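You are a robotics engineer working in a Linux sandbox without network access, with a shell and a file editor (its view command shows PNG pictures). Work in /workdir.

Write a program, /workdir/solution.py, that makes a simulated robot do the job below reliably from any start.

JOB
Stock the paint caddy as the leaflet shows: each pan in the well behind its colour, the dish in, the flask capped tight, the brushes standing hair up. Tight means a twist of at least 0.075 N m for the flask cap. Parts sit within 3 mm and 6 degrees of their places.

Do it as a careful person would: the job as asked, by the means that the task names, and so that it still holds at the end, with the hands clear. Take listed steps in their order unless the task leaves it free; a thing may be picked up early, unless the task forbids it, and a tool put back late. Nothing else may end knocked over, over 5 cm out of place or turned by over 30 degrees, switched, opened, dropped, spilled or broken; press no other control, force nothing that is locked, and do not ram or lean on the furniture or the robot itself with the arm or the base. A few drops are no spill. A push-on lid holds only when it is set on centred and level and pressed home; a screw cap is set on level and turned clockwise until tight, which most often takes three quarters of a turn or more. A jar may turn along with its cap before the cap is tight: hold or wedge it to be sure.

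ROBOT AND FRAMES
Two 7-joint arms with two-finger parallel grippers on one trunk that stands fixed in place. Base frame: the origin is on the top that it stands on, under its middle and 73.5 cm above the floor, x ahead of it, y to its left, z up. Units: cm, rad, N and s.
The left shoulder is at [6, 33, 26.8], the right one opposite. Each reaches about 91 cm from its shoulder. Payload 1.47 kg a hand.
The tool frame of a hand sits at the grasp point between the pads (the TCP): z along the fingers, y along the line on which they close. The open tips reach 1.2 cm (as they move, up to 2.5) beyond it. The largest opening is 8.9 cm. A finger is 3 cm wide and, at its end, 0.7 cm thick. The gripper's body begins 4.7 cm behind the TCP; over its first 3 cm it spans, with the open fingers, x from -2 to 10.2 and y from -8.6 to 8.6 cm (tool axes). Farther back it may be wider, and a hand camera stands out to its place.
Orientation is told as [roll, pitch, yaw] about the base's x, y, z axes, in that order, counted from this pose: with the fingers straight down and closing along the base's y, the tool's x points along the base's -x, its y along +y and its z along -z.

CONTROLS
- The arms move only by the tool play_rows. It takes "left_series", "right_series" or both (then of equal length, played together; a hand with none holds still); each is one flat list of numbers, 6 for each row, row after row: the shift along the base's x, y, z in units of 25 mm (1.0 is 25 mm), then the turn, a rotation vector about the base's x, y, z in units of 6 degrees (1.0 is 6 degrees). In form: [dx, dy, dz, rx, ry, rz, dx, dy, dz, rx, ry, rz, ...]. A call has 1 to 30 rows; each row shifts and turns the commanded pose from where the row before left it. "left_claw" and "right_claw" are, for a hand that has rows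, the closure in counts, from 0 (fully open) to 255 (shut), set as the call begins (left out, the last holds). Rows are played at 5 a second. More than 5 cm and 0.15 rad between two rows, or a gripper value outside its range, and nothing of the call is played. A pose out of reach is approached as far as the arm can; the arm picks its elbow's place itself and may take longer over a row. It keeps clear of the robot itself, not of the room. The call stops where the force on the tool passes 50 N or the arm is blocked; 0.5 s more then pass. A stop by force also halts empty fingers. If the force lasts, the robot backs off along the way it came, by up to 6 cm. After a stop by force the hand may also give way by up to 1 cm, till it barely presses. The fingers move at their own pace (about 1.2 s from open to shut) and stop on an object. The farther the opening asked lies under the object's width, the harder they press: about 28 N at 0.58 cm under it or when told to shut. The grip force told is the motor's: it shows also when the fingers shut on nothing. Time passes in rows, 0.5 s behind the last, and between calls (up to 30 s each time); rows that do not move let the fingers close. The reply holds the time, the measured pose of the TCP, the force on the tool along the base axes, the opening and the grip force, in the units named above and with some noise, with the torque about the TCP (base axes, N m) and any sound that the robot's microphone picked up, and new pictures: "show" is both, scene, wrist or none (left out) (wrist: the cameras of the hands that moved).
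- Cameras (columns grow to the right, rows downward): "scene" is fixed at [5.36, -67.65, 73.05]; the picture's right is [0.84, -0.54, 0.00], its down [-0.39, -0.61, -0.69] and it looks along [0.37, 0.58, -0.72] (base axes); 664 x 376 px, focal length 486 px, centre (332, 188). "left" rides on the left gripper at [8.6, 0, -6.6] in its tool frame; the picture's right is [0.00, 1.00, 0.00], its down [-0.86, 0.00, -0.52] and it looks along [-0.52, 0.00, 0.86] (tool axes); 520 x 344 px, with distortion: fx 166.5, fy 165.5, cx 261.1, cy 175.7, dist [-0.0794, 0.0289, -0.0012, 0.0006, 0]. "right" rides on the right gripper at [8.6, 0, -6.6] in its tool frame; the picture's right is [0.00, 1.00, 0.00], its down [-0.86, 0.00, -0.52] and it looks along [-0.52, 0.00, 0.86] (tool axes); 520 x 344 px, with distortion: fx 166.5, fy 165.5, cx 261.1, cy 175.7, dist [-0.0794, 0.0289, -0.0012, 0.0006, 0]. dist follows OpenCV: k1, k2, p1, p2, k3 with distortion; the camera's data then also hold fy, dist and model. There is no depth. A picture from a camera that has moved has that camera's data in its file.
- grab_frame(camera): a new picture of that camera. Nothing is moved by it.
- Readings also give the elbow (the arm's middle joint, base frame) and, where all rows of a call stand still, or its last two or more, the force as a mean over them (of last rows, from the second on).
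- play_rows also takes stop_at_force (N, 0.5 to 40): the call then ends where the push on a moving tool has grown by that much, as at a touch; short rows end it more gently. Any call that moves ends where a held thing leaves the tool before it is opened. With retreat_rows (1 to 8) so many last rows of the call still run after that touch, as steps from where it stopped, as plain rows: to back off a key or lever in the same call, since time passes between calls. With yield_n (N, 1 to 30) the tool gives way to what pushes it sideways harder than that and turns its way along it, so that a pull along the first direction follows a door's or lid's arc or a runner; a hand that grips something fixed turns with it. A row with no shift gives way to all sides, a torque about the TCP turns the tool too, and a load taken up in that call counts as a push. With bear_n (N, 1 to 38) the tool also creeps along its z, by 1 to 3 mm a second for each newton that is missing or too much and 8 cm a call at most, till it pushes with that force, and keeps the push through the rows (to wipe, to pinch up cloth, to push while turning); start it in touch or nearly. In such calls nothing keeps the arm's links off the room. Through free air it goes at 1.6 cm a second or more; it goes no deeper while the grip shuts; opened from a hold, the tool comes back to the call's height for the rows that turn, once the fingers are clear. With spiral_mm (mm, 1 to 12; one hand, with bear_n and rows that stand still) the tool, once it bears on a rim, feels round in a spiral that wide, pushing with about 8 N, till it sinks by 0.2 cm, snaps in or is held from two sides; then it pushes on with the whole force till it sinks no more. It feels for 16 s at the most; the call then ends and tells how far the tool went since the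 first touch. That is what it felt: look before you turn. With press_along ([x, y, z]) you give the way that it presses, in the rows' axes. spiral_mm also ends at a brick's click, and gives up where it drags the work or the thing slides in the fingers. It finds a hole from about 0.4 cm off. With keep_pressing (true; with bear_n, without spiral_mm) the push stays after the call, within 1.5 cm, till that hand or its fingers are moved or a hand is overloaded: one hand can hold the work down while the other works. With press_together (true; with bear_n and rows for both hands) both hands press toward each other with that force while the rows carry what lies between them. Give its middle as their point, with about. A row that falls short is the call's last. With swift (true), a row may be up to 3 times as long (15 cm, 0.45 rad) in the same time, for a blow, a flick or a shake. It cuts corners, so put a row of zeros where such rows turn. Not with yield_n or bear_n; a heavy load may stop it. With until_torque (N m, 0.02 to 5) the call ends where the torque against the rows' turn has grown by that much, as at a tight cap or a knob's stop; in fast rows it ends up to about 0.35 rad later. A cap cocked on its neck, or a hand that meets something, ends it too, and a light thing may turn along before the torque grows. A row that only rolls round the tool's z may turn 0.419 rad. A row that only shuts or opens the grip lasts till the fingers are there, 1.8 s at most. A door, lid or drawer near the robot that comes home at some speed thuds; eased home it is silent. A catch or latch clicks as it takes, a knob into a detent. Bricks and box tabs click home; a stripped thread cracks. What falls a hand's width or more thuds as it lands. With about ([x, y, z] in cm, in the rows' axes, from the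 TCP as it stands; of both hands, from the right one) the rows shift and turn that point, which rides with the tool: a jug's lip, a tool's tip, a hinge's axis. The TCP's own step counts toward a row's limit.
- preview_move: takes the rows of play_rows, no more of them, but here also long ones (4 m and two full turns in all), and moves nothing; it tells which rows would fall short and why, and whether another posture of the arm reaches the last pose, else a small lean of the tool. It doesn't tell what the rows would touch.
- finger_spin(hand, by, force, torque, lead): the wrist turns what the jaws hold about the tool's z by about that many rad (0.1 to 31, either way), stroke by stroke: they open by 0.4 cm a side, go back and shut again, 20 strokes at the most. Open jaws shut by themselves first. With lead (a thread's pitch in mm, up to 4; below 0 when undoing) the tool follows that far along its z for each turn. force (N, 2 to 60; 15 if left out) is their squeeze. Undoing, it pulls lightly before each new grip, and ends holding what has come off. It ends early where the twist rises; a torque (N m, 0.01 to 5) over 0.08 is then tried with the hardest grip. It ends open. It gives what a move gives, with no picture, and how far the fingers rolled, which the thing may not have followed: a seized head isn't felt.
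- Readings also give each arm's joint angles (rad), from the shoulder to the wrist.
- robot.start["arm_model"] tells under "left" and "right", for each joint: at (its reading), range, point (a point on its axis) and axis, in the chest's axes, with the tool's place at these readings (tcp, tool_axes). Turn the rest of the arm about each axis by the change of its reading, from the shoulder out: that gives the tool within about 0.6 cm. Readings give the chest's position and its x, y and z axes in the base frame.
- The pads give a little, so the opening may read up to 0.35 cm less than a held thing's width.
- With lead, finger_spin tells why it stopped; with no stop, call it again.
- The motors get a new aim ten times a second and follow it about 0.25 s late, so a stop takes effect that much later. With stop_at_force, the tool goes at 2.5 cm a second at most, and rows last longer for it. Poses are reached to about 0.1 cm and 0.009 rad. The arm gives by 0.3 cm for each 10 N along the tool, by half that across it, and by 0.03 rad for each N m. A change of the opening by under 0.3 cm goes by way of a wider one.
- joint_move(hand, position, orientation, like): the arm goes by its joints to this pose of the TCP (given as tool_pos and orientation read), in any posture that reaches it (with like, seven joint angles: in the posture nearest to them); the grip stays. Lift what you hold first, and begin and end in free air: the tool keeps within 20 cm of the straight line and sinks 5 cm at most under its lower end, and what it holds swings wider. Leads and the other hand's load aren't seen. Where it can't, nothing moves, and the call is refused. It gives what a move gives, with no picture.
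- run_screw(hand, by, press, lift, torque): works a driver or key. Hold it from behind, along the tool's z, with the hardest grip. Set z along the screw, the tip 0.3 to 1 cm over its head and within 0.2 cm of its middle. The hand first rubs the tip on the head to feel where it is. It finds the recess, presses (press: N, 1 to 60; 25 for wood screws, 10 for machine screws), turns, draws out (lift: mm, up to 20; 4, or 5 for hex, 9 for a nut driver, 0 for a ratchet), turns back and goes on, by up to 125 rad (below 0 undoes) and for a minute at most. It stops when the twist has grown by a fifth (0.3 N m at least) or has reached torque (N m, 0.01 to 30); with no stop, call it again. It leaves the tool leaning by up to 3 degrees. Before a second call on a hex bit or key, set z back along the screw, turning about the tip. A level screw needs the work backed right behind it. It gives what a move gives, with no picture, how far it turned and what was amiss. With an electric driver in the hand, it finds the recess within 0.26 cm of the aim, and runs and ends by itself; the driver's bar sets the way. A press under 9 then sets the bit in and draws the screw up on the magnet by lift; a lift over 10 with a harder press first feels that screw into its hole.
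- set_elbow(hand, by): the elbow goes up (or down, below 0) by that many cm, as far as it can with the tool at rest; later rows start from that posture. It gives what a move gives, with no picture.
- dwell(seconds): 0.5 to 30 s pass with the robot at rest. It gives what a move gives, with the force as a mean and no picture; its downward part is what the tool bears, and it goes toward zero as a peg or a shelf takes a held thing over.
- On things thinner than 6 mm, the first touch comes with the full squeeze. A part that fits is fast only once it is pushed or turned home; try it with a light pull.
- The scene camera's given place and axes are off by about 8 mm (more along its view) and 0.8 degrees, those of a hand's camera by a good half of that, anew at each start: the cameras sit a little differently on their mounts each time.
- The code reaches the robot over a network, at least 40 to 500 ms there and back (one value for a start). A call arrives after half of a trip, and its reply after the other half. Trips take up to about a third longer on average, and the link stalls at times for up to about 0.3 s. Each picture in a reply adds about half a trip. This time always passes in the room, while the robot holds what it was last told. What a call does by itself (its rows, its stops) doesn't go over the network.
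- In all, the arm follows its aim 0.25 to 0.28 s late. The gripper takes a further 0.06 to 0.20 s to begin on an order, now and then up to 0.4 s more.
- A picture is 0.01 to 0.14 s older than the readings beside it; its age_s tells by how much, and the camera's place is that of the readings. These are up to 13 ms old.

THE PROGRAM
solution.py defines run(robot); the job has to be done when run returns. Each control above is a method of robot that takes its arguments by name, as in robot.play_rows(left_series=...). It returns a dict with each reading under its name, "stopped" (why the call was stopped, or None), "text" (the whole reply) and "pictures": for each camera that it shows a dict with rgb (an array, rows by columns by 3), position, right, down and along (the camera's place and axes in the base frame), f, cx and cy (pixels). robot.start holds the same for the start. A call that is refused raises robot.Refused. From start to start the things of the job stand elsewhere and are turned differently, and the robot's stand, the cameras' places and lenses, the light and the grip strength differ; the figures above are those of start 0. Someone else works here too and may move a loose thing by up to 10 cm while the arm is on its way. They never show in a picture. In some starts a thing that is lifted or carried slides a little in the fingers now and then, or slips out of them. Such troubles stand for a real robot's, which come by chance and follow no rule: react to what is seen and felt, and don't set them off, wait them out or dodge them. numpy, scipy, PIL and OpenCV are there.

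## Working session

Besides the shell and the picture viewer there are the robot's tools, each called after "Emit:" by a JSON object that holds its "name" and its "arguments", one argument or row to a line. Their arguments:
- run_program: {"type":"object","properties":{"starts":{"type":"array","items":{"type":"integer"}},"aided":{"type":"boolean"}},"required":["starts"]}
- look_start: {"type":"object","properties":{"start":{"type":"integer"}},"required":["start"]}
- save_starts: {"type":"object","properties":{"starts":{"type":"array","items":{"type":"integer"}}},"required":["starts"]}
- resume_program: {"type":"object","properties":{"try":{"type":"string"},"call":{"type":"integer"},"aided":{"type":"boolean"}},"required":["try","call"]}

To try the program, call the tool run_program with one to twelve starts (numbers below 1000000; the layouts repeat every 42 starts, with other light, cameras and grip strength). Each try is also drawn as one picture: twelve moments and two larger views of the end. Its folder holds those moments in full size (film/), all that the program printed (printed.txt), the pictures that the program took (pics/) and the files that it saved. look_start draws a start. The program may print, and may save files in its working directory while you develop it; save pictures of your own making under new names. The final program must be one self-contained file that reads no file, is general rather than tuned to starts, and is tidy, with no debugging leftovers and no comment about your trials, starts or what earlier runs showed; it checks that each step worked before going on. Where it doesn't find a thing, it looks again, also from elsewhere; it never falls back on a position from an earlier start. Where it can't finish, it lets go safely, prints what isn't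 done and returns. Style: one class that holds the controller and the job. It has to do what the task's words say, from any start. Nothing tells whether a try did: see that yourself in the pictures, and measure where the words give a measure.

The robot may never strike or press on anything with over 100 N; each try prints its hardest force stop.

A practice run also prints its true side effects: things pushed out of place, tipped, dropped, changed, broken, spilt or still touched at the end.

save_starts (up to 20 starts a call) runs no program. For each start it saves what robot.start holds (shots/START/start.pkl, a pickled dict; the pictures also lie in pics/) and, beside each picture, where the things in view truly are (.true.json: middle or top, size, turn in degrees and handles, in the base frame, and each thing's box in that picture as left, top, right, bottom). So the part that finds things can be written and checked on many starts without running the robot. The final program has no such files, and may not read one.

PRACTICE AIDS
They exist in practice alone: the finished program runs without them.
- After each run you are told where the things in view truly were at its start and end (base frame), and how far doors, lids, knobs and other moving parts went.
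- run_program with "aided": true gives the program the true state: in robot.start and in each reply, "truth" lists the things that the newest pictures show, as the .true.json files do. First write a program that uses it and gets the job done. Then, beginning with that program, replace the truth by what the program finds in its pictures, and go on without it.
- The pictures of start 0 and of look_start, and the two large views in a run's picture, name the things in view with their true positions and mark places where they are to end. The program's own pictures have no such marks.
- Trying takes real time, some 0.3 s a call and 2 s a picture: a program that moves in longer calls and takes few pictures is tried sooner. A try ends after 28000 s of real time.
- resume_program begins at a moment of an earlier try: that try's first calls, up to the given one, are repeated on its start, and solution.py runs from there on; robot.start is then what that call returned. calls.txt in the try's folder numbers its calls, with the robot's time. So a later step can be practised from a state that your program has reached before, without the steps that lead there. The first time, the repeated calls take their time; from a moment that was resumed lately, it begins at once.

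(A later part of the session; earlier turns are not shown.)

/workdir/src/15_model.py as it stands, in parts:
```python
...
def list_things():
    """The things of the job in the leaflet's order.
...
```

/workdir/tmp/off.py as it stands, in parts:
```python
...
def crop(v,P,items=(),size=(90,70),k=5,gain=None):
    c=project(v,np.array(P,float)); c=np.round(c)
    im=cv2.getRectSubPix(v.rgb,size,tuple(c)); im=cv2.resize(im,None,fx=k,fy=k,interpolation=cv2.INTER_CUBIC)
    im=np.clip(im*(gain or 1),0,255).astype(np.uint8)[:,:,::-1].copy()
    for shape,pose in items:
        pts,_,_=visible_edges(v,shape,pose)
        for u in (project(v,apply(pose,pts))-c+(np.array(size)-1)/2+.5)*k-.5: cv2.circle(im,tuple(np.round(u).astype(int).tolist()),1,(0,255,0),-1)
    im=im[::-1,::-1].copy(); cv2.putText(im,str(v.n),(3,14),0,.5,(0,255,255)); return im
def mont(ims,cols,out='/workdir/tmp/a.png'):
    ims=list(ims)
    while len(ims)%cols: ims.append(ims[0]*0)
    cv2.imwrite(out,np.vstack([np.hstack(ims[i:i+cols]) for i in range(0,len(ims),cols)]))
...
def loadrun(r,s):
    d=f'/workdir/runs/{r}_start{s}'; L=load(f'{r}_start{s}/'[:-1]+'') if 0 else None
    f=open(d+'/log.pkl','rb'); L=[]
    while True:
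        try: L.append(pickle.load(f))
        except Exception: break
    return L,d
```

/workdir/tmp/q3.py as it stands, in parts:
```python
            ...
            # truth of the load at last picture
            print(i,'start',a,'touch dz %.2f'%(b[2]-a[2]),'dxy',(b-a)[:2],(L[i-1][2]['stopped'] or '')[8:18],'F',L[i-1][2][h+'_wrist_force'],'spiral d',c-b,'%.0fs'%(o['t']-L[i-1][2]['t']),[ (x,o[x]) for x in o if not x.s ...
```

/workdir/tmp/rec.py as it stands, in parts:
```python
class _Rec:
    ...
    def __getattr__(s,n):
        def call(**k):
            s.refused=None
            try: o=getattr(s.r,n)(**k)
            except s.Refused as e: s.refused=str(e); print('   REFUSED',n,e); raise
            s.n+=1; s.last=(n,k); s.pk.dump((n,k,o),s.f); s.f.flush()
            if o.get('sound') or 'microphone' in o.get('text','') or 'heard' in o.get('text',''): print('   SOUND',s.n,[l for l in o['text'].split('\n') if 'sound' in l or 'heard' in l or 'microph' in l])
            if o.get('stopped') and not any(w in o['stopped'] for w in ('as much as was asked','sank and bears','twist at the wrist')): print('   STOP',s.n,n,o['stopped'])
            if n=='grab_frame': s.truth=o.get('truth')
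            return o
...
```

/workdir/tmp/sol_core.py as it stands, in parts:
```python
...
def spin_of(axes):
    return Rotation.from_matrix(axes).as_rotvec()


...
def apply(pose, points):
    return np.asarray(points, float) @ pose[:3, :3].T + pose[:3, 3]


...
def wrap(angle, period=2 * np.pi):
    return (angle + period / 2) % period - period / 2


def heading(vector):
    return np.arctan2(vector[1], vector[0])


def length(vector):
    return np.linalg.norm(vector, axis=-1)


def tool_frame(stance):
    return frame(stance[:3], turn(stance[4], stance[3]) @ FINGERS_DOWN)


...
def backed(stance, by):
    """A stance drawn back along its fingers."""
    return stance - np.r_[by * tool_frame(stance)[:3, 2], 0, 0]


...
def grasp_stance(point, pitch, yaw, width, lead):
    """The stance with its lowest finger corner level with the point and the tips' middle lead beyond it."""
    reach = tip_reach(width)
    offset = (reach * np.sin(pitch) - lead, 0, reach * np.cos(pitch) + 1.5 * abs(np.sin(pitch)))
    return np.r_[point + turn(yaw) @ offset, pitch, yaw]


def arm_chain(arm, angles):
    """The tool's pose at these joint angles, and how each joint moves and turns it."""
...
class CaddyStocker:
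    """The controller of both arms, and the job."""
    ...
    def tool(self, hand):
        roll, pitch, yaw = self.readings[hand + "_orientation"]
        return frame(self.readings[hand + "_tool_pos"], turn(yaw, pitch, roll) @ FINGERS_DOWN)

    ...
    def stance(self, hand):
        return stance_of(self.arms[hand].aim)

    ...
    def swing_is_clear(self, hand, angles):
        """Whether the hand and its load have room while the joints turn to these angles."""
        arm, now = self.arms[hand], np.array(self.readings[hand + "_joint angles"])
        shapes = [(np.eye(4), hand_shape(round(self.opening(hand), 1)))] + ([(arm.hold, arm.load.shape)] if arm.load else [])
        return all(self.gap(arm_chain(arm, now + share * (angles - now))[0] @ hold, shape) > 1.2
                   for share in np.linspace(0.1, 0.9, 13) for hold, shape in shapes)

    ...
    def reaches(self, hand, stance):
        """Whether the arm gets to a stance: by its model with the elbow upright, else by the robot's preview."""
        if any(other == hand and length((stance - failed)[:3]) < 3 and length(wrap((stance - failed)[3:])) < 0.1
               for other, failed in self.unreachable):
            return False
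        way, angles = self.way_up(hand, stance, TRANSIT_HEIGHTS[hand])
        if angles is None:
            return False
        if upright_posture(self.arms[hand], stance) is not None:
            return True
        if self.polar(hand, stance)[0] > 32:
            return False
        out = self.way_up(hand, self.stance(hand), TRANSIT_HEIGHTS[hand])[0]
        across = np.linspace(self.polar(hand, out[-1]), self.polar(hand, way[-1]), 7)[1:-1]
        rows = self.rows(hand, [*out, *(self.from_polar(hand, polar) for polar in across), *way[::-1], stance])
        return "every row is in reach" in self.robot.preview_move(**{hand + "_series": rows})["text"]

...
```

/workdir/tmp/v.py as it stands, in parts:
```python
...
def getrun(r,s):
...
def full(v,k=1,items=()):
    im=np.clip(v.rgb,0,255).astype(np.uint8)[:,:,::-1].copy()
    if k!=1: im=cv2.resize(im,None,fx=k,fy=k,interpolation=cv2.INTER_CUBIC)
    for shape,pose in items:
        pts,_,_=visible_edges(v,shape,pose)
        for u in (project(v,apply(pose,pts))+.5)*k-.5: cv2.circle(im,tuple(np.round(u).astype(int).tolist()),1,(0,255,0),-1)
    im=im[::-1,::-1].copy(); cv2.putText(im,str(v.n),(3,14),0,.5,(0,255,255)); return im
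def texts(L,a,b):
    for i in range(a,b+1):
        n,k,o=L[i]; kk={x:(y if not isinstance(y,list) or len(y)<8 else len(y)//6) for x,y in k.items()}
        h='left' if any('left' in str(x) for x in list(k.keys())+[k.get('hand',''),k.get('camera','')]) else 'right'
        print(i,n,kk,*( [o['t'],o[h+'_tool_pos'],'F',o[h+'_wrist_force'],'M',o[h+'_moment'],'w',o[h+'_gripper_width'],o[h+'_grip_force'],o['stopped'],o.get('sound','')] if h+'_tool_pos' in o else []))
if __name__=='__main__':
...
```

```bash
cd /workdir && sed -n '1,400p' runs/015_start5/printed.txt | grep -vE 'again .* ok|pick True|placed .* off 0\.[012]|^ *$|caddy True|lower True.*he force' | cut -c1-200 | head -120
```

```text
[40 65s] calib right True (array([ 23.27, -33.64,   0.  ]), -85.0, 'tilt', 0.0) [0.064, 0.03, -0.243, -0.011, 0.008, 0.004]
   REFUSED joint_move it found no way there; nothing moved
[43 74s]   travel FAILED left [ 13.15 -18.49  14.     0.     3.37] [35.99 33.   27.    0.   -4.68] None it found no way there; nothing moved
[56 97s] calib left True (array([ 23.19, -33.65,   0.  ]), -85.4, 'tilt', 0.0) [-0.329, 0.04, -0.572, -0.004, 0.002, -0.002]
[70 118s] found; missing [] leaflets [(array([ 51.  , -42.25,   0.  ]), 6.0), (array([55.25, 24.  ,  0.  ]), -1.5)] dt 16.1
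[70 118s] PLAN blue pan {} None dt 0.0
[71 118s] PLAN blue pan {'anyhow': True} ('right', array([11.99, -1.33,  3.08, -0.3 ,  2.99]), 3.4) dt 0.4
[81 155s]   hold d [-0. -0.] -0.0 deg sc 0.50 [ 38.4  -37.11   2.16] [([38.4, -37.1, 2.2], 90.0, 0)]
[86 162s] PLAN blue pan {} ('right', array([32.77, -0.12,  3.2 ,  0.  ,  1.69]), 4.6) dt 0.1
[97 181s]   hold d [0.01 0.  ] -0.0 deg sc 0.37 [ 25.06 -36.49   5.17] [([25.1, -36.3, 5.2], 95.0, 0)]
[103 188s] PLAN purple pan {} ('right', array([47.38, -0.62,  3.21,  0.  ,  2.52]), 4.6) dt 0.1
[114 209s]   hold d [-0.13  0.12] 6.5 deg sc 0.50 [ 24.86 -33.34   4.97] [([24.9, -33.4, 5.1], -85.0, 1)]
[117 217s]   lower True err [ 0.1   0.07 -0.03] pitch -0.11 spiral t sank and bears again, or is held from two sides; the com
[122 220s] PLAN pink pan {} ('right', array([20.72, -1.03,  3.21,  0.  ,  2.5 ]), 4.6) dt 0.1
[133 243s]   hold d [-0.01 -0.  ] 0.0 deg sc 0.45 [ 24.62 -30.69   5.06] [([24.6, -30.7, 5.0], 95.0, 0)]
[136 265s]   lower True err [ 0.    0.01 -0.03] pitch -0.00 spiral 
[140 269s] PLAN red pan {} ('right', array([41.19, -0.49,  3.21,  0.  ,  2.31]), 4.6) dt 0.1
[151 291s]   hold d [-0.01 -0.  ] 0.0 deg sc 0.41 [ 24.4  -27.95   4.96] [([24.4, -28.0, 5.0], 96.0, 0)]
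[154 298s]   lower True err [-0.04  0.08 -0.02] pitch -0.00 spiral t sank and bears again, or is held from two sides; the com
[158 301s] PLAN orange pan {} ('right', array([24.06, -1.38,  3.21,  0.  ,  4.05]), 4.6) dt 0.1
[169 323s]   hold d [0. 0.] 0.0 deg sc 0.26 [ 24.07 -25.01   5.1 ] [([24.1, -25.0, 4.8], 95.0, 0)]
[172 345s]   lower True err [0.04 0.07 0.24] pitch -0.00 spiral 
[176 348s] PLAN yellow pan {} ('right', array([36.89, -0.71,  3.21,  0.  ,  2.64]), 4.6) dt 0.1
[187 369s]   hold d [-0.02 -0.  ] 0.0 deg sc 0.42 [ 23.92 -22.72   5.07] [([23.9, -22.7, 5.0], 95.0, 0)]
[190 391s]   lower True err [0.12 0.13 0.  ] pitch -0.00 spiral 
[196 395s] PLAN black pan {} ('right', array([35.66, -0.55,  3.54, -0.3 ,  2.35]), 4.6) dt 0.1
[207 416s]   hold d [-0.01 -0.  ] -0.0 deg sc 0.37 [ 19.79 -36.87   5.29] [([19.8, -36.6, 5.3], -84.0, 0)]
[210 434s]   lower False err [ 0.05 -0.07  1.95] pitch -0.30 spiral 
[212 435s]   hold d [-0.01 -0.  ] 0.0 deg sc 0.38 [ 19.77 -36.8    5.04] [([19.8, -36.6, 5.1], -84.0, 0)]
[215 452s]   lower False err [0.01 0.04 2.13] pitch -0.30 spiral 
[217 453s]   hold d [-0. -0.] 0.0 deg sc 0.37 [ 19.77 -36.8    5.04] [([19.8, -36.6, 5.1], -84.0, 0)]
[220 470s]   lower False err [0.01 0.04 2.13] pitch -0.30 spiral 
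[222 472s]   hold d [-0. -0.] 0.0 deg sc 0.37 [ 19.74 -36.81   5.04] [([19.8, -36.6, 5.1], -85.0, 0)]
[225 489s]   lower False err [0.03 0.03 2.12] pitch -0.30 spiral 
[227 491s]   hold d [-0.03 -0.  ] 0.0 deg sc 0.41 [ 19.72 -36.87   5.02] [([19.7, -36.7, 5.0], -84.0, 0)]
[230 508s]   lower False err [-0.07 -0.02  2.1 ] pitch -0.30 spiral 
[230 508s]   put FAILED w 3.21 None
[236 511s] PLAN black pan {} ('right', array([14.28, -0.28,  7.84, -0.3 ,  1.95]), 4.6) dt 0.1
[240 519s]   again black pan LOST [ 19.71 -36.82   5.02] d [0. 0.] sc 0.07 miss 0.53 [([20.7, -37.8, 3.5], -55.0, 0)]
[240 519s]   pick False w 4.6 None
[264 557s] found; missing ['black pan'] leaflets [(array([ 51.  , -42.25,   0.  ]), 6.0), (array([55.25, 24.  ,  0.  ]), -1.5)] dt 3.6
[288 599s] found; missing ['black pan'] leaflets [(array([ 51.  , -42.25,   0.  ]), 6.0), (array([55.25, 24.  ,  0.  ]), -1.5)] dt 3.7
[312 639s] found; missing [] leaflets [(array([ 51.  , -42.25,   0.  ]), 6.0), (array([55.25, 24.  ,  0.  ]), -1.5)] dt 3.6
[315 639s] PLAN black pan {} ('right', array([49.44,  0.71,  3.54, -0.3 ,  4.02]), 4.6) dt 0.2
[323 661s]   again black pan LOST [43.65 -1.06  0.72] d [0. 0.] sc 0.00 miss 0.07 [([20.7, -37.8, 3.5], -55.0, 0)]
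[323 661s]   pick False w 4.63 None
[351 710s] found; missing [] leaflets [(array([ 51.  , -42.25,   0.  ]), 6.0), (array([55.25, 24.  ,  0.  ]), -1.5)] dt 3.7
[354 710s] PLAN black pan {} ('right', array([49.44,  0.7 ,  3.54, -0.3 ,  4.03]), 4.6) dt 0.2
[362 732s]   again black pan LOST [43.66 -1.08  0.72] d [0. 0.] sc 0.06 miss 0.11 [([20.7, -37.8, 3.5], -55.0, 0)]
[362 732s]   pick False w 4.63 None
[390 778s] found; missing [] leaflets [(array([ 51.  , -42.25,   0.  ]), 6.0), (array([55.25, 24.  ,  0.  ]), -1.5)] dt 3.5
[393 778s] PLAN black pan {} ('right', array([49.44,  0.71,  3.54, -0.3 ,  4.01]), 4.6) dt 0.2
[401 800s]   again black pan LOST [43.65 -1.08  0.72] d [0. 0.] sc 0.06 miss 0.12 [([20.7, -37.8, 3.5], -55.0, 0)]
[401 800s]   pick False w 4.61 None
[429 847s] found; missing ['black pan'] leaflets [(array([ 51.  , -42.25,   0.  ]), 6.0), (array([55.25, 24.  ,  0.  ]), -1.5)] dt 3.6
Not done: the black pan is not in its place.
[432 847s] PLAN grey pan {} None dt 0.2
[433 847s] PLAN grey pan {'anyhow': True} ('right', array([18.22, -1.34,  2.71,  0.  ,  3.47]), 4.6) dt 0.4
[443 876s]   hold d [-0.01 -0.  ] 0.0 deg sc 0.37 [ 34.19 -51.97   2.12] [([34.2, -51.9, 2.1], -30.0, 0)]
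[449 882s] PLAN grey pan {} ('right', array([34.08, -0.59,  3.64, -0.6 ,  3.21]), 4.6) dt 0.2
[460 902s]   hold d [0.03 0.  ] -0.0 deg sc 0.42 [ 19.47 -34.16   5.06] [([19.5, -34.1, 5.1], -84.0, 0)]
[465 910s] PLAN brown pan {} None dt 0.3
[465 910s] PLAN brown pan {'anyhow': True} ('right', array([45.87, -0.76,  2.71,  0.  ,  1.96]), 4.6) dt 0.4
[475 929s]   hold d [-0.01 -0.  ] -0.0 deg sc 0.39 [ 33.95 -51.82   2.09] [([33.9, -51.7, 2.1], -30.0, 0)]
[479 936s] PLAN brown pan {} None dt 0.3
[479 936s] PLAN brown pan {'anyhow': True} ('right', array([33.95, -0.6 ,  2.71,  0.  ,  3.21]), 4.6) dt 0.6
[489 953s]   hold d [-0. -0.] 0.0 deg sc 0.48 [ 41.73 -25.33   2.1 ] [([41.7, -25.3, 2.1], 0.0, 0)]
[493 960s] PLAN brown pan {} None dt 0.2
[493 960s] PLAN brown pan {'anyhow': True} ('right', array([36.44,  0.22,  2.71,  0.  ,  2.92]), 4.6) dt 0.9
[503 979s]   hold d [0.04 0.  ] -0.0 deg sc 0.42 [ 34.02 -52.28   2.35] [([34.1, -52.3, 2.4], -30.0, 0)]
[507 986s] PLAN brown pan {} None dt 0.4
[507 986s] PLAN brown pan {'anyhow': True} ('right', array([33.93, -0.6 ,  2.72,  0.  ,  3.21]), 4.6) dt 0.6
[517 1005s]   hold d [-0. -0.] -0.0 deg sc 0.47 [ 41.5  -24.91   2.27] [([41.5, -24.9, 2.2], 0.0, 0)]
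[521 1012s] PLAN brown pan {} None dt 0.2
[521 1012s] PLAN brown pan {'anyhow': True} ('right', array([36.43,  0.22,  2.73,  0.  ,  2.92]), 4.6) dt 1.0
[531 1030s]   hold d [0.02 0.  ] -0.0 deg sc 0.44 [ 34.03 -52.24   2.09] [([34.1, -52.2, 2.1], -30.0, 0)]
[535 1037s] PLAN brown pan {} None dt 0.3
[535 1037s] PLAN brown pan {'anyhow': True} ('right', array([33.84, -0.6 ,  2.75,  0.  ,  3.22]), 4.6) dt 0.6
[545 1056s]   hold d [-0.01 -0.  ] 0.0 deg sc 0.46 [ 41.66 -25.15   2.26] [([41.6, -25.1, 2.2], 0.0, 0)]
[549 1062s] PLAN brown pan {} None dt 0.2
[549 1062s] PLAN brown pan {'anyhow': True} ('right', array([36.44,  0.22,  2.77,  0.  ,  2.92]), 4.6) dt 0.9
[559 1080s]   hold d [-0. -0.] 0.0 deg sc 0.14 [ 34.   -52.14   2.09] [([34.0, -52.1, 1.8], -30.0, 0)]
[563 1087s] PLAN brown pan {} None dt 0.3
[563 1087s] PLAN brown pan {'anyhow': True} ('right', array([33.93, -0.6 ,  2.97,  0.  ,  3.21]), 4.6) dt 0.7
[573 1106s]   hold d [0. 0.] -0.0 deg sc 0.50 [ 41.5  -24.96   2.29] [([41.3, -24.9, 2.0], 0.0, 0)]
Not done: the brown pan is not in its place.
[578 1112s] PLAN beige pan {} ('right', array([31.52, -0.84,  3.54, -0.3 ,  2.46]), 4.6) dt 0.1
[589 1133s]   hold d [0.02 0.  ] 0.0 deg sc 0.47 [ 18.77 -28.39   5.2 ] [([18.8, -28.4, 5.2], 96.0, 0)]
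[592 1142s]   lower True err [ 0.04 -0.05 -0.01] pitch -0.30 spiral t sank and bears again, or is held from two sides; the com
[598 1145s] PLAN green pan {} ('right', array([41.43, -0.63,  3.54, -0.3 ,  4.36]), 4.6) dt 0.2
[609 1170s]   hold d [0.01 0.  ] 0.0 deg sc 0.43 [ 18.83 -25.77   5.15] [([18.9, -25.8, 5.2], -85.0, 0)]
[612 1192s]   lower True err [ 0.11  0.13 -0.06] pitch -0.30 spiral 
[616 1195s] PLAN teal pan {} ('right', array([27.62, -1.22,  3.21,  0.  ,  3.4 ]), 4.6) dt 0.0
[627 1218s]   hold d [-0. -0.] 0.0 deg sc 0.24 [ 18.62 -22.86   4.9 ] [([18.7, -22.9, 4.9], 96.0, 1)]
[630 1235s]   lower True err [ 0.31  0.24 -0.01] pitch 0.00 spiral 
[634 1239s] PLAN dish {} ('right', array([36.83, -0.31,  3.07,  0.  ,  2.93]), 6.9) dt 0.5
[645 1260s]   hold d [-0.02 -0.  ] -0.0 deg sc 0.36 [ 21.33 -43.23   5.12] [([21.4, -43.2, 5.2], -71.0, 0)]
[648 1282s]   lower True err [-0.08 -0.44 -0.19] pitch 0.00 spiral 
[651 1286s] PLAN flask {} ('right', array([30.34,  0.06,  5.04,  0.  ,  3.54]), 4.8) dt 0.4
[661 1305s]   hold d [-0.01  0.  ] -0.0 deg sc 0.38 [ 28.73 -42.85   7.3 ] [([28.9, -42.8, 7.3], -176.0, 0)]
[664 1328s]   lower True err [ 0.    0.04 -0.02] pitch 0.00 spiral 
[667 1332s]   placed flask off 0.30 (array([ 0.1 , -0.04, -0.01]), 'sc 0.41') goal [ 28.63 -42.92   4.29] [([28.7, -42.9, 4.3], -176.0, 0)]
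[667 1332s] PLAN cap {} ('right', array([31.56,  0.39,  2.77,  0.  ,  3.27]), 4.2) dt 0.2
[677 1350s]   hold d [0. 0.] -0.0 deg sc 0.24 [ 28.59 -43.07   9.37] []
[680 1427s]   tighten True the twist at the wrist rose to the torque asked for 18.151 8 [ 28.68 -42.86   9.05]
[683 1430s] PLAN black brush {} ('left', array([48.94, -0.99,  3.79, -0.5 ,  4.17]), 2.5) dt 0.1
   REFUSED joint_move it found no way there; nothing moved
[692 1452s]   travel FAILED left [ 28.83 -33.69  11.08   1.07  -4.14] [41.01 -7.44 19.02 -0.5  -3.1 ] None it found no way there; nothing moved
[696 1461s]   hold d [0.01 0.  ] -0.1 deg sc 0.33 [ 29.79 -35.35  12.13] []
[701 1470s]   placed black brush off inf None goal [ 29.91 -35.28   8.6 ] []
[701 1470s] PLAN blue brush {} ('left', array([55.13, -1.06,  3.54, -0.5 ,  4.24]), 2.3) dt 0.2
[711 1495s]   hold d [-0.01 -0.  ] 0.0 deg sc 0.32 [ 29.68 -29.26  12.46] []
[716 1504s]   placed blue brush off 0.36 (array([ 0.01, -0.16, -0.07]), 'sc 0.45') goal [ 29.63 -29.27   8.6 ] []
[716 1504s] PLAN red brush {} ('left', array([51.91, -1.03,  3.51, -0.5 ,  4.21]), 2.1) dt 0.1
[726 1528s]   hold d [-0.01 -0.  ] 0.0 deg sc 0.36 [ 29.27 -23.39  12.26] [([29.2, -23.2, 12.5], -133.0, 0)]
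[735 1549s] END done 16
```

```bash
cd /workdir && cat > tmp/q4.py <<'EOF'
from v import *
L,d=loadrun(sys.argv[1],sys.argv[2])
for i in range(int(sys.argv[3]),int(sys.argv[4])+1):
    n,k,o=L[i]; h='left' if any('left' in str(x) for x in list(k.keys())+[k.get('hand',''),k.get('camera','')]) else 'right'
    if n=='preview_move': print(i,n,len(k[h+'_series'])//6,o['text'].replace('\n',' | ')[:700])
    elif n=='grab_frame': print(i,n)
    else: print(i,n,[x for x in k if 'series' not in x],o['t'],o[h+'_tool_pos'],o[h+'_orientation'],'q',o[h+'_joint angles'],'el',o[h+'_elbow'],'F',o[h+'_wrist_force'],(o['stopped'] or '')[:100],[(x,o[x]) for x in o if not x.startswith(('left','right','chest','stopped')) and x not in('t','stopped','text','pictures','truth')])
EOF
cd tmp; python3 q4.py 015 5 192 212 | cut -c1-420; echo; python3 q4.py 015 12 188 196 | cut -c1-400;  python3 q4.py 015 12 239 245 | cut -c1-300
```

```text
192 play_rows [] 394.6 [23.74, -22.39, 8.45] [-0.014, -0.002, -1.477] q [0.548, -0.768, -0.019, 3.108, -0.012, 0.813, -1.122] el [-8.12, -41.55, 51.65] F [0.4, -0.8, 0.2]  []
193 grab_frame
194 preview_move 10 right hand would fall short: row 10 (row 10: joint 2, 4 at its end (1 is at the shoulder); short by 4.7 cm and 0.0 rad; another posture of the arm reaches the last pose)
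195 preview_move 10 right hand would fall short: row 10 (row 10: joint 2, 4 at its end (1 is at the shoulder); short by 3.9 cm and 0.0 rad; another posture of the arm reaches the last pose)
196 preview_move 10 every row is in reach
197 play_rows ['right_claw'] 398.9 [26.34, -20.71, 12.92] [-0.01, -0.007, -1.477] q [0.555, -0.724, -0.012, 2.944, -0.012, 0.935, -1.112] el [-7.02, -41.17, 52.2] F [0.6, 0.5, -0.3]  []
198 joint_move ['hand', 'position', 'like', 'orientation'] 402.1 [36.98, -54.59, 13.03] [0.001, -0.298, 1.796] q [-0.606, 0.014, -0.099, 2.299, 0.201, 1.079, 0.524] el [10.19, -36.21, 56.18] F [0.5, -0.6, -0.1]  []
199 play_rows [] 403.9 [36.44, -52.75, 6.81] [0.001, -0.299, 1.799] q [-0.583, 0.098, -0.086, 2.41, 0.248, 0.885, 0.492] el [12.53, -37.77, 55.47] F [-0.2, -0.3, 1.1]  []
200 grab_frame
201 play_rows ['stop_at_force'] 407.2 [36.2, -51.76, 3.72] [0.0, -0.297, 1.789] q [-0.572, 0.157, -0.073, 2.456, 0.288, 0.78, 0.475] el [13.84, -38.5, 55.08] F [0.2, -0.4, 0.4]  []
202 play_rows ['right_claw'] 409.3 [36.18, -51.76, 3.69] [0.002, -0.297, 1.789] q [-0.572, 0.157, -0.073, 2.456, 0.29, 0.78, 0.475] el [13.84, -38.5, 55.08] F [0.3, 0.2, -0.9]  []
203 preview_move 10 every row is in reach
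204 play_rows [] 411.8 [36.88, -54.47, 13.02] [0.002, -0.297, 1.789] q [-0.588, 0.007, -0.115, 2.309, 0.202, 1.075, 0.531] el [10.12, -36.17, 56.06] F [0.1, -0.1, 0.2]  []
205 joint_move ['hand', 'position', 'like', 'orientation'] 413.7 [28.36, -41.62, 12.97] [0.002, -0.3, 1.674] q [-0.562, -0.529, -0.005, 2.813, 0.265, 1.065, 0.749] el [-2.88, -27.69, 54.51] F [-0.5, -1.3, -0.3]  []
206 play_rows [] 416.3 [19.8, -36.77, 8.23] [0.002, -0.3, 1.674] q [-0.878, -1.004, 0.382, 3.159, 0.557, 1.246, 0.506] el [-6.58, -14.78, 46.64] F [0.8, 0.0, -0.9]  []
207 grab_frame
208 play_rows [] 418.5 [19.8, -36.91, 7.93] [0.002, -0.3, 1.674] q [-0.904, -0.993, 0.417, 3.159, 0.588, 1.239, 0.48] el [-5.91, -14.38, 46.67] F [1.0, -0.2, 0.4]  []
209 play_rows ['stop_at_force'] 420.7 [19.86, -36.89, 7.93] [0.002, -0.3, 1.674] q [-0.904, -0.988, 0.419, 3.157, 0.588, 1.236, 0.482] el [-5.6, -14.57, 46.81] F [-0.2, 0.0, -0.5]  []
210 play_rows ['bear_n', 'spiral_mm', 'press_along'] 433.7 [19.83, -36.88, 7.83] [0.0, -0.299, 1.674] q [-0.918, -0.993, 0.442, 3.159, 0.607, 1.239, 0.469] el [-5.67, -14.3, 46.73] F [0.8, -0.1, 0.1]  []
211 play_rows [] 435.2 [19.78, -36.75, 8.0] [0.002, -0.3, 1.674] q [-0.915, -1.007, 0.438, 3.159, 0.604, 1.257, 0.475] el [-5.92, -13.76, 46.57] F [-1.0, 0.2, 1.0]  []
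212 grab_frame

188 play_rows [] 315.9 [37.99, -42.55, 13.04] [0.001, -0.304, 1.637] q [-0.389, -0.197, -0.052, 2.545, 0.309, 0.969, 0.866] el [5.05, -32.88, 56.32] F [-0.2, -0.4, 0.3]  []
189 joint_move ['hand', 'position', 'like', 'orientation'] 318.7 [27.55, -22.5, 12.98] [0.002, -0.3, -1.415] q [0.672, -0.574, 0.002, 2.848, -0.304, 1.038, -0.876] el [-2.91, -39.91, 54.16] F [-0.1, 0.8, 0.1]  []
190 play_rows [] 320.6 [19.75, -28.05, 7.95] [0.0, -0.3, -1.41] q [1.225, -1.168, -0.698, 3.159, -0.845, 1.422, -0.452] el [0.62, -57.83, 42.26] F [-0.2, 0.3, 0.9]  []
191 grab_frame
192 play_rows [] 321.6 [19.65, -27.71, 6.93] [-0.002, -0.302, -1.412] q [1.285, -1.136, -0.787, 3.161, -0.918, 1.401, -0.391] el [2.28, -58.32, 42.43] F [-0.8, 0.0, 0.4]  []
193 play_rows ['stop_at_force'] 323.1 [19.68, -27.71, 6.35] [0.0, -0.3, -1.412] q [1.342, -1.175, -0.888, 3.159, -1.002, 1.445, -0.342] el [4.28, -59.11, 41.08] F [-0.1, -0.3, -0.1] stopped in row 4 (right hand): the force on the tool changed by as much as was asked; the commanded  []
194 play_rows ['bear_n', 'spiral_mm', 'press_along'] 326.4 [19.63, -27.76, 5.85] [0.0, -0.298, -1.412] q [1.328, -1.157, -0.902, 3.17, -1.023, 1.419, -0.344] el [3.79, -58.59, 41.54] F [0.5, 0.5, 0.2] stopped in row 2 (right hand): the arm was blocked (arm near the robot's body); the commanded pose i [('the right tool went since the first touch', [0.04, -0.05, 0.01]), ('stops so far', 1)]
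195 play_rows ['right_claw'] 327.6 [19.64, -27.77, 5.84] [0.002, -0.298, -1.412] q [1.328, -1.155, -0.904, 3.17, -1.023, 1.417, -0.344] el [3.79, -58.59, 41.54] F [0.5, -0.5, -0.1]  [('stops so far', 1)]
196 play_rows [] 328.6 [19.43, -26.81, 9.16] [0.004, -0.297, -1.412] q [1.4, -1.223, -0.752, 3.11, -0.85, 1.525, -0.333] el [5.31, -59.28, 40.52] F [-0.8, 0.7, 0.7]  [('stops so far', 1)]
239 joint_move ['hand', 'position', 'like', 'orientation'] 393.6 [22.56, -15.6, 12.96] [0.005, 0.002, -1.426] q [0.805, -0.735, 0.009, 2.951, 0.005, 0.918, -0.909] el [-4.85, -44.29, 52.19] F [0.6, 1.0, -0.2]  [('stops so far', 1)]
240 play_rows [] 395.7 [18.39, -20.11, 7.56] [-0.002, 0.0, -1.42] q [1.356, -1.19, -0.878, 3.159, -0.881, 1.18, -0.351] el [4.45, -59.07, 40.89] F [0.8, -0.1, -0.9]  [('stops so far', 1)]
241 grab_frame
242 play_rows [] 396.8 [18.36, -20.12, 6.51] [-0.002, 0.0, -1.42] q [1.415, -1.22, -1.012, 3.161, -1.016, 1.21, -0.288] el [6.52, -60.03, 39.39] F [0.5, -0.3, -0.4]  [('stops so far', 1)]
243 play_rows ['stop_at_force'] 398.3 [18.45, -19.96, 6.02] [-0.002, 0.002, -1.42] q [1.44, -1.203, -1.054, 3.159, -1.058, 1.194, -0.267] el [7.12, -59.94, 39.59] F [-0.8, 0.4, -0.1] stopped in row 5 (right hand): the force on the tool changed by as much as was asked; the commanded  [('stops so far'
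244 play_rows ['bear_n', 'spiral_mm', 'press_along'] 404.3 [18.74, -20.12, 5.53] [-0.002, 0.0, -1.426] q [1.424, -1.161, -1.072, 3.159, -1.077, 1.152, -0.274] el [6.97, -59.48, 40.82] F [-1.0, -0.2, 2.1] stopped in row 2 (right hand): the arm was blocked (arm near the robot's body); the commanded po
245 play_rows ['right_claw'] 405.7 [18.74, -20.12, 5.53] [0.0, 0.0, -1.426] q [1.424, -1.161, -1.072, 3.161, -1.077, 1.152, -0.274] el [6.97, -59.48, 40.82] F [1.3, 0.6, 0.3]  [('stops so far', 2)]
```

```bash
cd /workdir/tmp && cat > q5.py <<'EOF'
from v import *
L,d=loadrun('015',5)
class R: start=L[0][2]
c=CaddyStocker(R); arm=c.arms['right']; print(arm.limits.T, arm.base, c.arms['left'].limits.T)
def ik(stance,j3=0):
    bearing,target=heading(stance[:2]-arm.base),tool_frame(stance)
    q=np.array([arm.side*bearing,-.1,j3,2.3,0,1.0,arm.side*wrap(np.pi+bearing-stance[4])])
    for _ in range(60):
        pose,e=arm_chain(arm,q); m=np.r_[(target-pose)[:3,3]/25,spin_of(target[:3,:3]@pose[:3,:3].T)]
        if length(m)<.002: return q
        e[:3],e[:,2]=e[:3]/25,0; s=e.T@np.linalg.solve(e@e.T+1e-3*np.eye(6),m); q+=s*min(1,.3/abs(s).max())
    return q*np.nan
for name,yaw,z in (('radial',np.pi,.25),('diag',np.pi*.75,.25),('tangential',np.pi/2,.25),('tangential@caddy',np.pi/2,2.95),('away 0.35',np.pi/2-.35,2.95)):
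    print(name)
    for pitch in (0,.3,.45,.6,.75,.9,1.05):
        row=[]
        for r in (8.5,10,12,13.5,15,17,19,21,23):
            st=grasp_stance(np.r_[arm.base+(r,0),z],pitch,yaw,3.2,0)
            q=ik(st); q2=ik(backed(st,3.5)); row.append('%.2f/%.2f'%(max(q[3],q2[3]),q[5]))
        print('  p %.2f'%pitch,' '.join(row))
EOF
python3 q5.py
```

```text
[[-3.054 -2.025 -3.054 -0.052 -3.054 -1.658 -3.054]
 [ 3.054  2.059  3.054  3.159  3.054  3.107  3.054]] [  6.003 -32.988] [[-3.054 -2.025 -3.054 -0.052 -3.054 -1.658 -3.054]
 [ 3.054  2.059  3.054  3.159  3.054  3.107  3.054]]
radial
  p 0.00 nan/nan nan/nan nan/nan 3.46/1.03 3.38/0.73 3.30/0.56 3.23/0.47 3.16/0.41 3.09/0.39
  p 0.30 nan/nan nan/nan nan/nan nan/nan nan/nan nan/nan nan/nan 3.44/0.16 3.41/-0.02
  p 0.45 3.85/-0.88 3.80/-0.87 3.73/-0.85 3.68/-0.87 3.63/-0.89 nan/nan nan/nan 3.55/-0.14 3.43/-0.47
  p 0.60 3.98/-0.87 3.94/-0.83 3.88/-0.77 3.84/-0.72 3.81/-0.65 3.76/-0.55 3.73/-0.40 3.71/-0.19 3.37/-1.36
  p 0.75 4.11/-0.92 4.07/-0.88 4.03/-0.80 3.99/-0.75 3.95/-0.68 3.91/-0.58 3.87/-0.46 3.85/-0.32 3.76/-1.99
  p 0.90 4.27/-1.00 4.23/-0.95 4.17/-0.88 4.13/-0.82 4.09/-0.76 4.05/-0.67 4.01/-0.57 3.99/-0.45 3.93/-2.32
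  p 1.05 4.40/-1.10 4.36/-1.05 4.31/-0.98 4.27/-0.92 4.23/-0.86 4.19/-0.78 4.15/-0.69 4.13/-0.59 4.08/-2.52
diag
  p 0.00 nan/nan nan/nan nan/nan 3.46/1.03 3.38/0.73 3.30/0.56 3.23/0.47 3.16/0.41 3.09/0.39
  p 0.30 nan/nan nan/nan nan/nan nan/nan nan/nan nan/nan 3.40/0.48 3.32/0.33 3.25/0.27
  p 0.45 nan/nan nan/nan nan/nan nan/nan nan/nan nan/nan 3.44/0.57 3.36/0.40 3.28/0.36
  p 0.60 nan/nan nan/nan nan/nan nan/nan nan/nan 3.50/1.05 3.40/0.68 3.34/0.57 3.27/0.53
  p 0.75 3.35/1.20 3.37/1.20 3.39/1.17 3.39/1.11 3.38/1.03 3.34/0.91 3.30/0.82 3.27/0.77 3.22/0.74
  p 0.90 3.21/1.07 3.22/1.06 3.23/1.04 3.24/1.03 3.23/1.01 3.21/0.98 3.19/0.96 3.17/0.93 3.14/0.92
  p 1.05 3.08/1.06 3.09/1.06 3.10/1.05 3.11/1.05 3.11/1.05 3.10/1.05 3.08/1.05 3.06/1.06 3.04/1.06
tangential
  p 0.00 nan/nan nan/nan nan/nan 3.46/1.03 3.38/0.73 3.30/0.56 3.23/0.47 3.16/0.41 3.09/0.39
  p 0.30 nan/nan 3.49/1.52 3.40/1.04 3.34/0.87 3.29/0.76 3.22/0.66 3.15/0.60 3.08/0.57 3.02/0.55
  p 0.45 3.37/1.19 3.33/1.07 3.28/0.94 3.24/0.86 3.19/0.81 3.13/0.76 3.07/0.72 3.01/0.70 2.95/0.68
  p 0.60 3.23/1.04 3.21/1.00 3.16/0.95 3.13/0.92 3.09/0.89 3.04/0.86 2.98/0.84 2.93/0.83 2.87/0.82
  p 0.75 3.11/1.03 3.08/1.02 3.05/1.00 3.02/0.99 2.99/0.98 2.94/0.97 2.89/0.97 2.84/0.96 2.79/0.96
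  p 0.90 2.99/1.08 2.97/1.08 2.93/1.08 2.91/1.08 2.88/1.08 2.84/1.08 2.79/1.08 2.75/1.09 2.70/1.09
  p 1.05 2.87/1.15 2.85/1.15 2.82/1.16 2.80/1.17 2.77/1.18 2.73/1.19 2.69/1.19 2.65/1.20 2.60/1.21
tangential@caddy
  p 0.00 nan/nan nan/nan 3.50/1.74 3.41/1.26 3.35/1.01 3.28/0.81 3.21/0.68 3.15/0.61 3.08/0.56
  p 0.30 3.46/1.92 3.42/1.59 3.36/1.28 3.31/1.11 3.27/0.98 3.21/0.86 3.14/0.78 3.08/0.72 3.02/0.68
  p 0.45 3.34/1.42 3.31/1.30 3.26/1.16 3.22/1.07 3.18/0.99 3.13/0.92 3.07/0.86 3.01/0.82 2.95/0.79
  p 0.60 3.22/1.25 3.20/1.20 3.16/1.13 3.13/1.08 3.09/1.04 3.04/1.00 2.99/0.96 2.94/0.94 2.88/0.92
  p 0.75 3.11/1.20 3.09/1.18 3.05/1.15 3.02/1.12 2.99/1.10 2.95/1.08 2.90/1.06 2.85/1.05 2.80/1.04
  p 0.90 3.00/1.22 2.98/1.21 2.95/1.20 2.92/1.19 2.89/1.18 2.85/1.17 2.81/1.17 2.76/1.16 2.71/1.16
  p 1.05 2.89/1.26 2.87/1.26 2.84/1.26 2.82/1.26 2.79/1.26 2.75/1.27 2.71/1.27 2.67/1.27 2.62/1.27
away 0.35
  p 0.00 nan/nan nan/nan 3.50/1.74 3.41/1.26 3.35/1.01 3.28/0.81 3.21/0.68 3.15/0.61 3.08/0.56
  p 0.30 3.38/1.50 3.33/1.31 3.27/1.12 3.23/1.02 3.18/0.94 3.12/0.86 3.06/0.81 3.00/0.77 2.93/0.75
  p 0.45 3.25/1.25 3.22/1.17 3.16/1.08 3.12/1.02 3.08/0.98 3.02/0.94 2.96/0.91 2.90/0.89 2.84/0.87
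  p 0.60 3.14/1.18 3.10/1.14 3.05/1.10 3.02/1.07 2.98/1.05 2.92/1.03 2.86/1.02 2.80/1.01 2.74/1.00
  p 0.75 3.02/1.19 2.99/1.17 2.94/1.15 2.91/1.14 2.87/1.14 2.82/1.13 2.76/1.13 2.70/1.12 2.64/1.13
  p 0.90 2.91/1.23 2.88/1.23 2.83/1.23 2.80/1.23 2.76/1.23 2.71/1.23 2.66/1.24 2.60/1.24 2.54/1.25
  p 1.05 2.80/1.29 2.77/1.30 2.73/1.31 2.69/1.32 2.66/1.32 2.60/1.33 2.55/1.35 2.50/1.36 2.44/1.37
```

```bash
cd /workdir/tmp && cat > q6.py <<'EOF'
from v import *
ims=[]
for s in (0,5,7,12,19,23):
    L,E,V,m=getrun('015',s); print('==',s)
    pl=[e for e in E if e[1]=='placed' and 'brush' in e[2]]
    for e in pl:
        v=[v for v in V if v.n==e[0]][0]; th=[t for t in list_things() if t.name==e[2]][0]
        T=[(t['name'],t['centre'],t['tilt']) for t in v.truth if 'brush' in t['name']]
        print(e[0],e[2],apply(e[3],th.middle),None if e[4][0] is None else apply(e[4][0],th.middle),len(v.truth),T)
        if s in (0,23): ims.append(full(v,1,[(th.shape,e[3])]))
    for i,(n,k,o) in enumerate(L):
        if i>pl[0][0] and o.get('truth'):
            T=[(t['name'],t['centre'],t['tilt']) for t in o['truth'] if 'black brush' in t['name'] or 'blue brush' in t['name']]
            if T: print('   ',i,T)
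mont(ims,3)
EOF
python3 q6.py | cut -c1-220
```

```text
== 0
356 black brush [20.362 -2.507  8.6  ] [19.834 -2.775  8.509] 16 [('thin red brush', [37.6, 19.9, 1.8], 90)]
372 blue brush [21.449 -8.38   8.6  ] [20.978 -8.78   8.488] 16 [('thin red brush', [37.6, 19.9, 1.8], 90)]
387 red brush [ 22.58  -14.272   8.6  ] [ 22.541 -14.263   8.539] 16 [('thin red brush', [22.6, -14.2, 8.6], 0)]
== 5
701 black brush [ 29.909 -35.277   8.6  ] None 16 [('thin red brush', [34.1, -11.2, 1.8], 90)]
716 blue brush [ 29.632 -29.274   8.6  ] [ 29.644 -29.432   8.532] 16 [('thin red brush', [34.1, -11.4, 1.7], 90)]
731 red brush [ 29.295 -23.291   8.6  ] [ 29.289 -23.392   8.522] 16 [('thin red brush', [29.3, -23.2, 8.6], 0)]
== 7
391 black brush [30.623 -4.986  8.6  ] [30.75  -5.601  8.462] 16 [('thin red brush', [41.2, 19.1, 1.8], 90)]
407 blue brush [30.734  0.756  8.6  ] [30.949  0.329  8.491] 16 [('thin red brush', [41.2, 19.1, 1.8], 90)]
423 red brush [30.88   6.742  8.6  ] [30.917  6.758  8.566] 16 [('thin red brush', [30.9, 6.8, 8.6], 0)]
== 12
367 black brush [ 29.183 -26.188   8.6  ] [ 29.241 -26.496   8.525] 16 [('thin red brush', [36.2, -2.5, 1.7], 90)]
383 blue brush [ 28.519 -20.177   8.6  ] [ 28.553 -20.696   8.493] 16 [('thin red brush', [36.2, -2.5, 1.8], 90)]
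399 red brush [ 27.778 -14.234   8.6  ] [ 27.722 -14.305   8.582] 16 [('thin red brush', [27.6, -14.0, 8.6], 3)]
== 19
346 black brush [30.1   -4.562  8.6  ] [30.287 -5.243  8.463] 16 [('thin red brush', [35.6, 17.9, 1.7], 90)]
363 blue brush [29.991  1.237  8.6  ] [30.105  0.668  8.408] 16 [('thin red brush', [35.6, 17.9, 1.8], 90)]
380 red brush [29.951  7.248  8.6  ] [29.983  7.277  8.589] 16 [('thin red brush', [30.0, 7.3, 8.6], 0)]
== 23
373 black brush [28.082 -6.423  8.6  ] [28.053 -6.753  8.483] 16 [('thin red brush', [34.0, 19.3, 1.7], 90)]
389 blue brush [30.254 -0.891  8.6  ] [30.241 -1.304  8.487] 16 [('thin red brush', [34.0, 19.3, 1.8], 90)]
405 red brush [32.433  4.472  8.6  ] None 16 [('thin red brush', [32.9, 4.8, 8.6], 3)]
```

View /workdir/tmp/a.png

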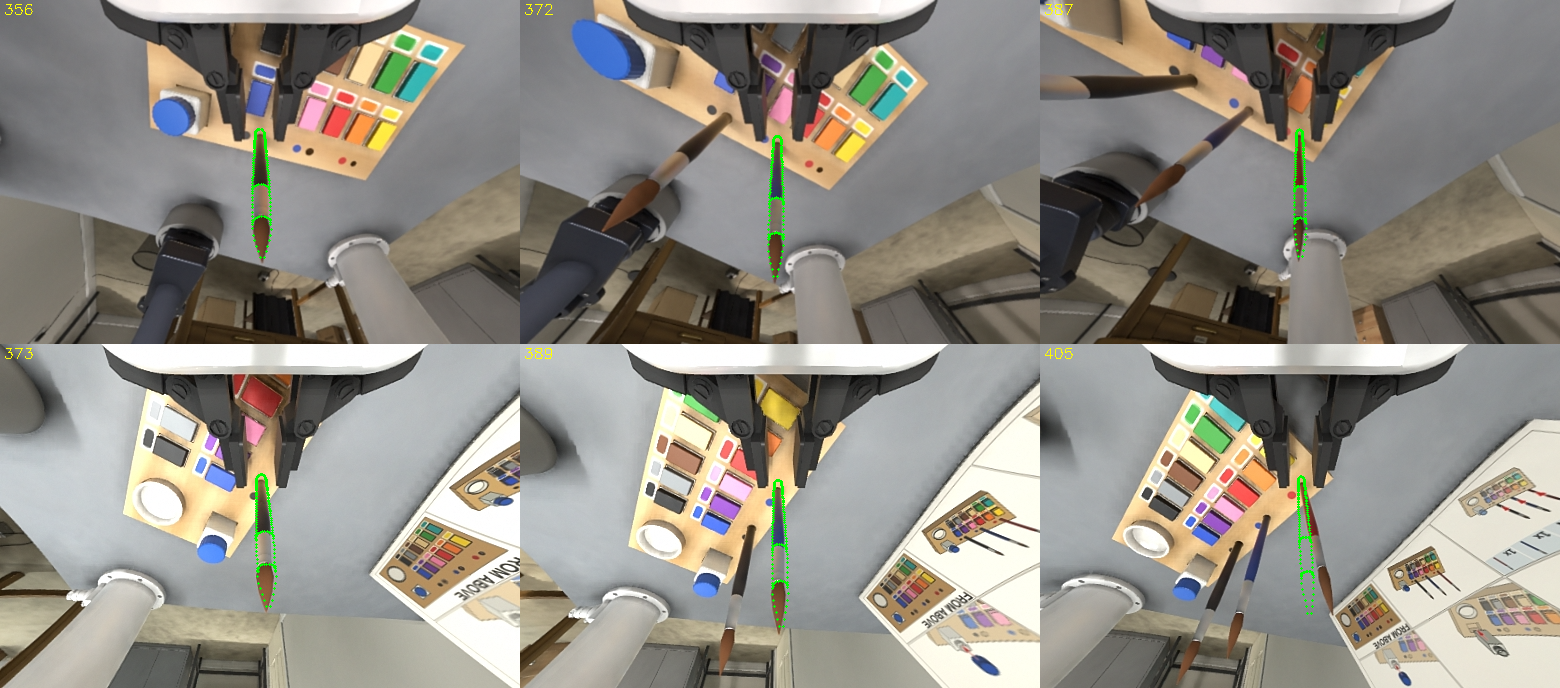

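```bash
cd /workdir/tmp && python3 v.py 015 7 314 322 | cut -c1-260; grep -A14 'PLAN flask' ../runs/015_start7/printed.txt | cut -c1-170 | head -24; python3 - <<'EOF'
from v import *
L,E,V,m=getrun('015',7)
for i in range(314,350):
    o=L[i][2]; T=[(t['centre'],t['yaw'],t['tilt']) for t in o.get('truth') or [] if 'flask' in t['name']]
    if T and (i<322 or L[i][0]=='grab_frame'): print(i,L[i][0],T)
print(L[319][2]['text'][-400:])
# moved things in all runs
for r,s in [('012',2)]+[('015',s) for s in (0,5,7,12,19,23)]:
    L,d=loadrun(r,s); last={}
    for i,(n,k,o) in enumerate(L):
        for t in o.get('truth') or []:
            p=np.array(t['centre']); q=last.get(t['name'])
            if q is not None and length(p-q[0])>.6 and p[2]<q[0][2]+.3 and q[0][2]<2 and p[2]<2: print(s,i,t['name'],q,p)
            last[t['name']]=(p,i)
EOF
```

```text
314 play_rows {'right_series': 3} 548.3 [40.2, -3.22, 8.5] F [0.2, 0.2, -0.3] M [0.0, 0.03, 0.0] w 4.81 0.1 None 
315 grab_frame {'camera': 'right'}
316 play_rows {'right_series': 2, 'stop_at_force': 6} 551.5 [40.22, -3.16, 5.11] F [-0.2, -0.7, -0.1] M [0.01, 0.01, 0.04] w 4.81 0.1 None 
317 play_rows {'right_series': 2, 'right_claw': 255} 553.5 [40.22, -3.16, 5.14] F [0.4, -0.4, 0.8] M [0.02, 0.03, 0.01] w 3.4 28.0 None 
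318 play_rows {'right_series': 4} 555.2 [40.14, -3.14, 13.04] F [-0.4, 0.2, 0.4] M [-0.01, -0.01, 0.03] w 3.4 27.9 None 
319 joint_move {'hand': 'right', 'position': [28.79744353260569, -12.507203858908273, 13.0], 'like': [0.7316113278308986, -0.41789050071646516, 0.0, 2.7504359097037643, -2.5489838681594367e-05, 0.8088249544280273, 0.7672838568044242], 'orientation': [0.0, 0.00
320 play_rows {'right_series': 2, 'right_claw': 0} 560.0 [29.42, -12.01, 13.13] F [0.1, -0.1, 0.2] M [0.0, -0.02, -0.01] w 6.88 0.1 None 
321 joint_move {'hand': 'right', 'position': [20.432760388860085, -58.142873542226496, 16.0], 'like': [-0.8573541904401892, -0.22029686655250283, 0.0, 2.467160299873269, -0.2616991410784276, 1.2819272282978733, 2.6589660417134606], 'orientation': [0.0, 0.45, -
322 grab_frame {'camera': 'right'}
[311 540s] PLAN flask {} ('right', array([45.32,  0.72,  5.04,  0.  ,  3.84]), 4.8) dt 0.2
[315 548s]   again flask ok [40.14 -3.18  3.09] d [ 0.   -0.02] sc 0.45 miss 0.12 [([40.1, -3.1, 3.1], -99.0, 0)]
[317 554s]   pick True w 3.4 
   STOP 319 joint_move stopped (right hand): the held thing left the tool; the commanded pose is now the measured one
[319 558s]   travel FAILED right [ 28.8  -12.51   9.44   0.    -3.18] [ 29.41 -12.02  13.15   0.    -3.1 ] stopped (right hand): the held thing left the tool; the command
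[319 558s]   put FAILED w 0.0 stopped (right hand): the held thing left the tool; the commanded pose is now the measured one
[343 593s] found; missing [] leaflets [(array([53.75, -3.  ,  0.  ]), 3.0)] dt 1.6
[343 593s] PLAN flask {} ('right', array([40.66,  0.72,  5.04,  0.  ,  1.78]), 4.8) dt 0.3
[347 602s]   again flask ok [36.54 -6.15  3.09] d [ 0.   -0.02] sc 0.41 miss 0.29 [([36.5, -6.1, 3.1], -126.0, 0)]
[349 606s]   pick True w 3.41 
[353 612s]   hold d [0.01 0.  ] -0.0 deg sc 0.29 [ 28.86 -12.59   7.39] [([28.7, -12.6, 7.4], -92.0, 0)]
[355 617s]   lower True err [ 0.   -0.01  0.01] pitch 0.00  the force on the tool changed by as much as was asked; the
[358 620s]   placed flask off 0.16 (array([ 0.05, -0.02, -0.02]), 'sc 0.39') goal [ 28.72 -12.52   4.29] [([28.7, -12.5, 4.3], -92.0, 0)]
[358 620s] PLAN cap {} ('right', array([52.87,  0.72,  2.77,  0.  ,  2.91]), 4.2) dt 0.1
[362 627s]   again cap ok [45.86  1.77  0.7 ] d [ 0.04 -0.02] sc 0.48 miss 0.39 []
[364 632s]   pick True w 2.85 
[368 638s]   hold d [-0.01 -0.  ] 0.0 deg sc 0.24 [ 28.78 -12.53   9.38] []
[370 642s]   lower True err [0.08 0.02 0.  ] pitch -0.00  he force on the tool changed by as much as was asked; the 
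[371 714s]   tighten True the twist at the wrist rose to the torque asked for 18.343 8 [ 28.71 -12.38   9.11]
[374 716s]   placed cap off 0.12 (array([ 0.04,  0.01, -0.08]), 'sc 0.60') goal [ 28.73 -12.52   6.98] []
[374 716s] PLAN black brush {} ('left', array([35.06, -0.31,  3.83, -0.5 ,  3.63]), 2.5) dt 0.1
[380 728s]   again black brush ok [40.5  22.57  1.88] d [0.09 0.06] sc 0.47 miss 0.16 []
314 play_rows [([40.1, -3.1, 3.1], -99.0, 0)]
315 grab_frame [([40.1, -3.1, 3.1], -99.0, 0)]
316 play_rows [([40.1, -3.1, 3.1], -99.0, 0)]
317 play_rows [([40.2, -3.2, 3.1], -99.0, 0)]
318 play_rows [([40.1, -3.1, 11.0], -99.0, 0)]
319 joint_move [([36.5, -6.1, 3.1], -126.0, 0)]
320 play_rows [([36.5, -6.1, 3.1], -126.0, 0)]
321 joint_move [([36.5, -6.1, 3.1], -126.0, 0)]
322 grab_frame [([36.5, -6.1, 3.1], -126.0, 0)]
325 grab_frame [([36.5, -6.1, 3.1], -126.0, 0)]
328 grab_frame [([36.5, -6.1, 3.1], -126.0, 0)]
331 grab_frame [([36.5, -6.1, 3.1], -126.0, 0)]
334 grab_frame [([36.5, -6.1, 3.1], -126.0, 0)]
337 grab_frame [([36.5, -6.1, 3.1], -126.0, 0)]
340 grab_frame [([36.5, -6.1, 3.1], -126.0, 0)]
343 grab_frame [([36.5, -6.1, 3.1], -126.0, 0)]
347 grab_frame [([36.5, -6.1, 3.1], -126.0, 0)]
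 [-0.7, 0.4, -0.2]
right_moment: [0.03, -0.03, 0.01]
right_gripper_width: 0.0
right_grip_force: 22.2
right_joint angles: [0.73, -0.391, 0.002, 2.726, 0.002, 0.805, 0.686]
right_elbow: [1.19, -37.22, 55.64]
chest position: [-0.01, 0.01, 26.8]
chest axes: [[1.0, 0.0, 0.0], [0.0, 1.0, 0.0], [0.0, 0.0, 1.0]]
stopped (right hand): the held thing left the tool; the commanded pose is now the measured one
5 547 brown paint pan (array([ 41.6, -25. ,   1.3]), 546) [ 41.5 -25.    0.7]
5 560 brown paint pan (array([ 34. , -52.1,   1.8]), 559) [ 34.1 -52.    0.8]
7 101 blue paint pan (array([  9.6, -13.7,   0.7]), 100) [  8.7 -13.9   0.7]
19 152 orange paint pan (array([ 44.4, -22. ,   1.3]), 151) [ 44.5 -22.    0.7]
```

```bash
cd /workdir/tmp && python3 - <<'EOF'
from v import *
L,E,V,m=getrun('015',19)
ims=[]
for e in E:
    if e[1]=='again' and e[3] is not None:
        v=[v for v in V if v.n==e[0]][0]; th=[t for t in list_things() if t.name==e[2]][0]
        if len(ims)<19: ims.append(crop(v,apply(e[4] if e[4] is not None else e[3],th.middle),size=(70,56) if th.kind!='brush' else (175,140),k=4 if th.kind!='brush' else 1.6))
mont(ims,5)
EOF
```

```text
(no output)
```

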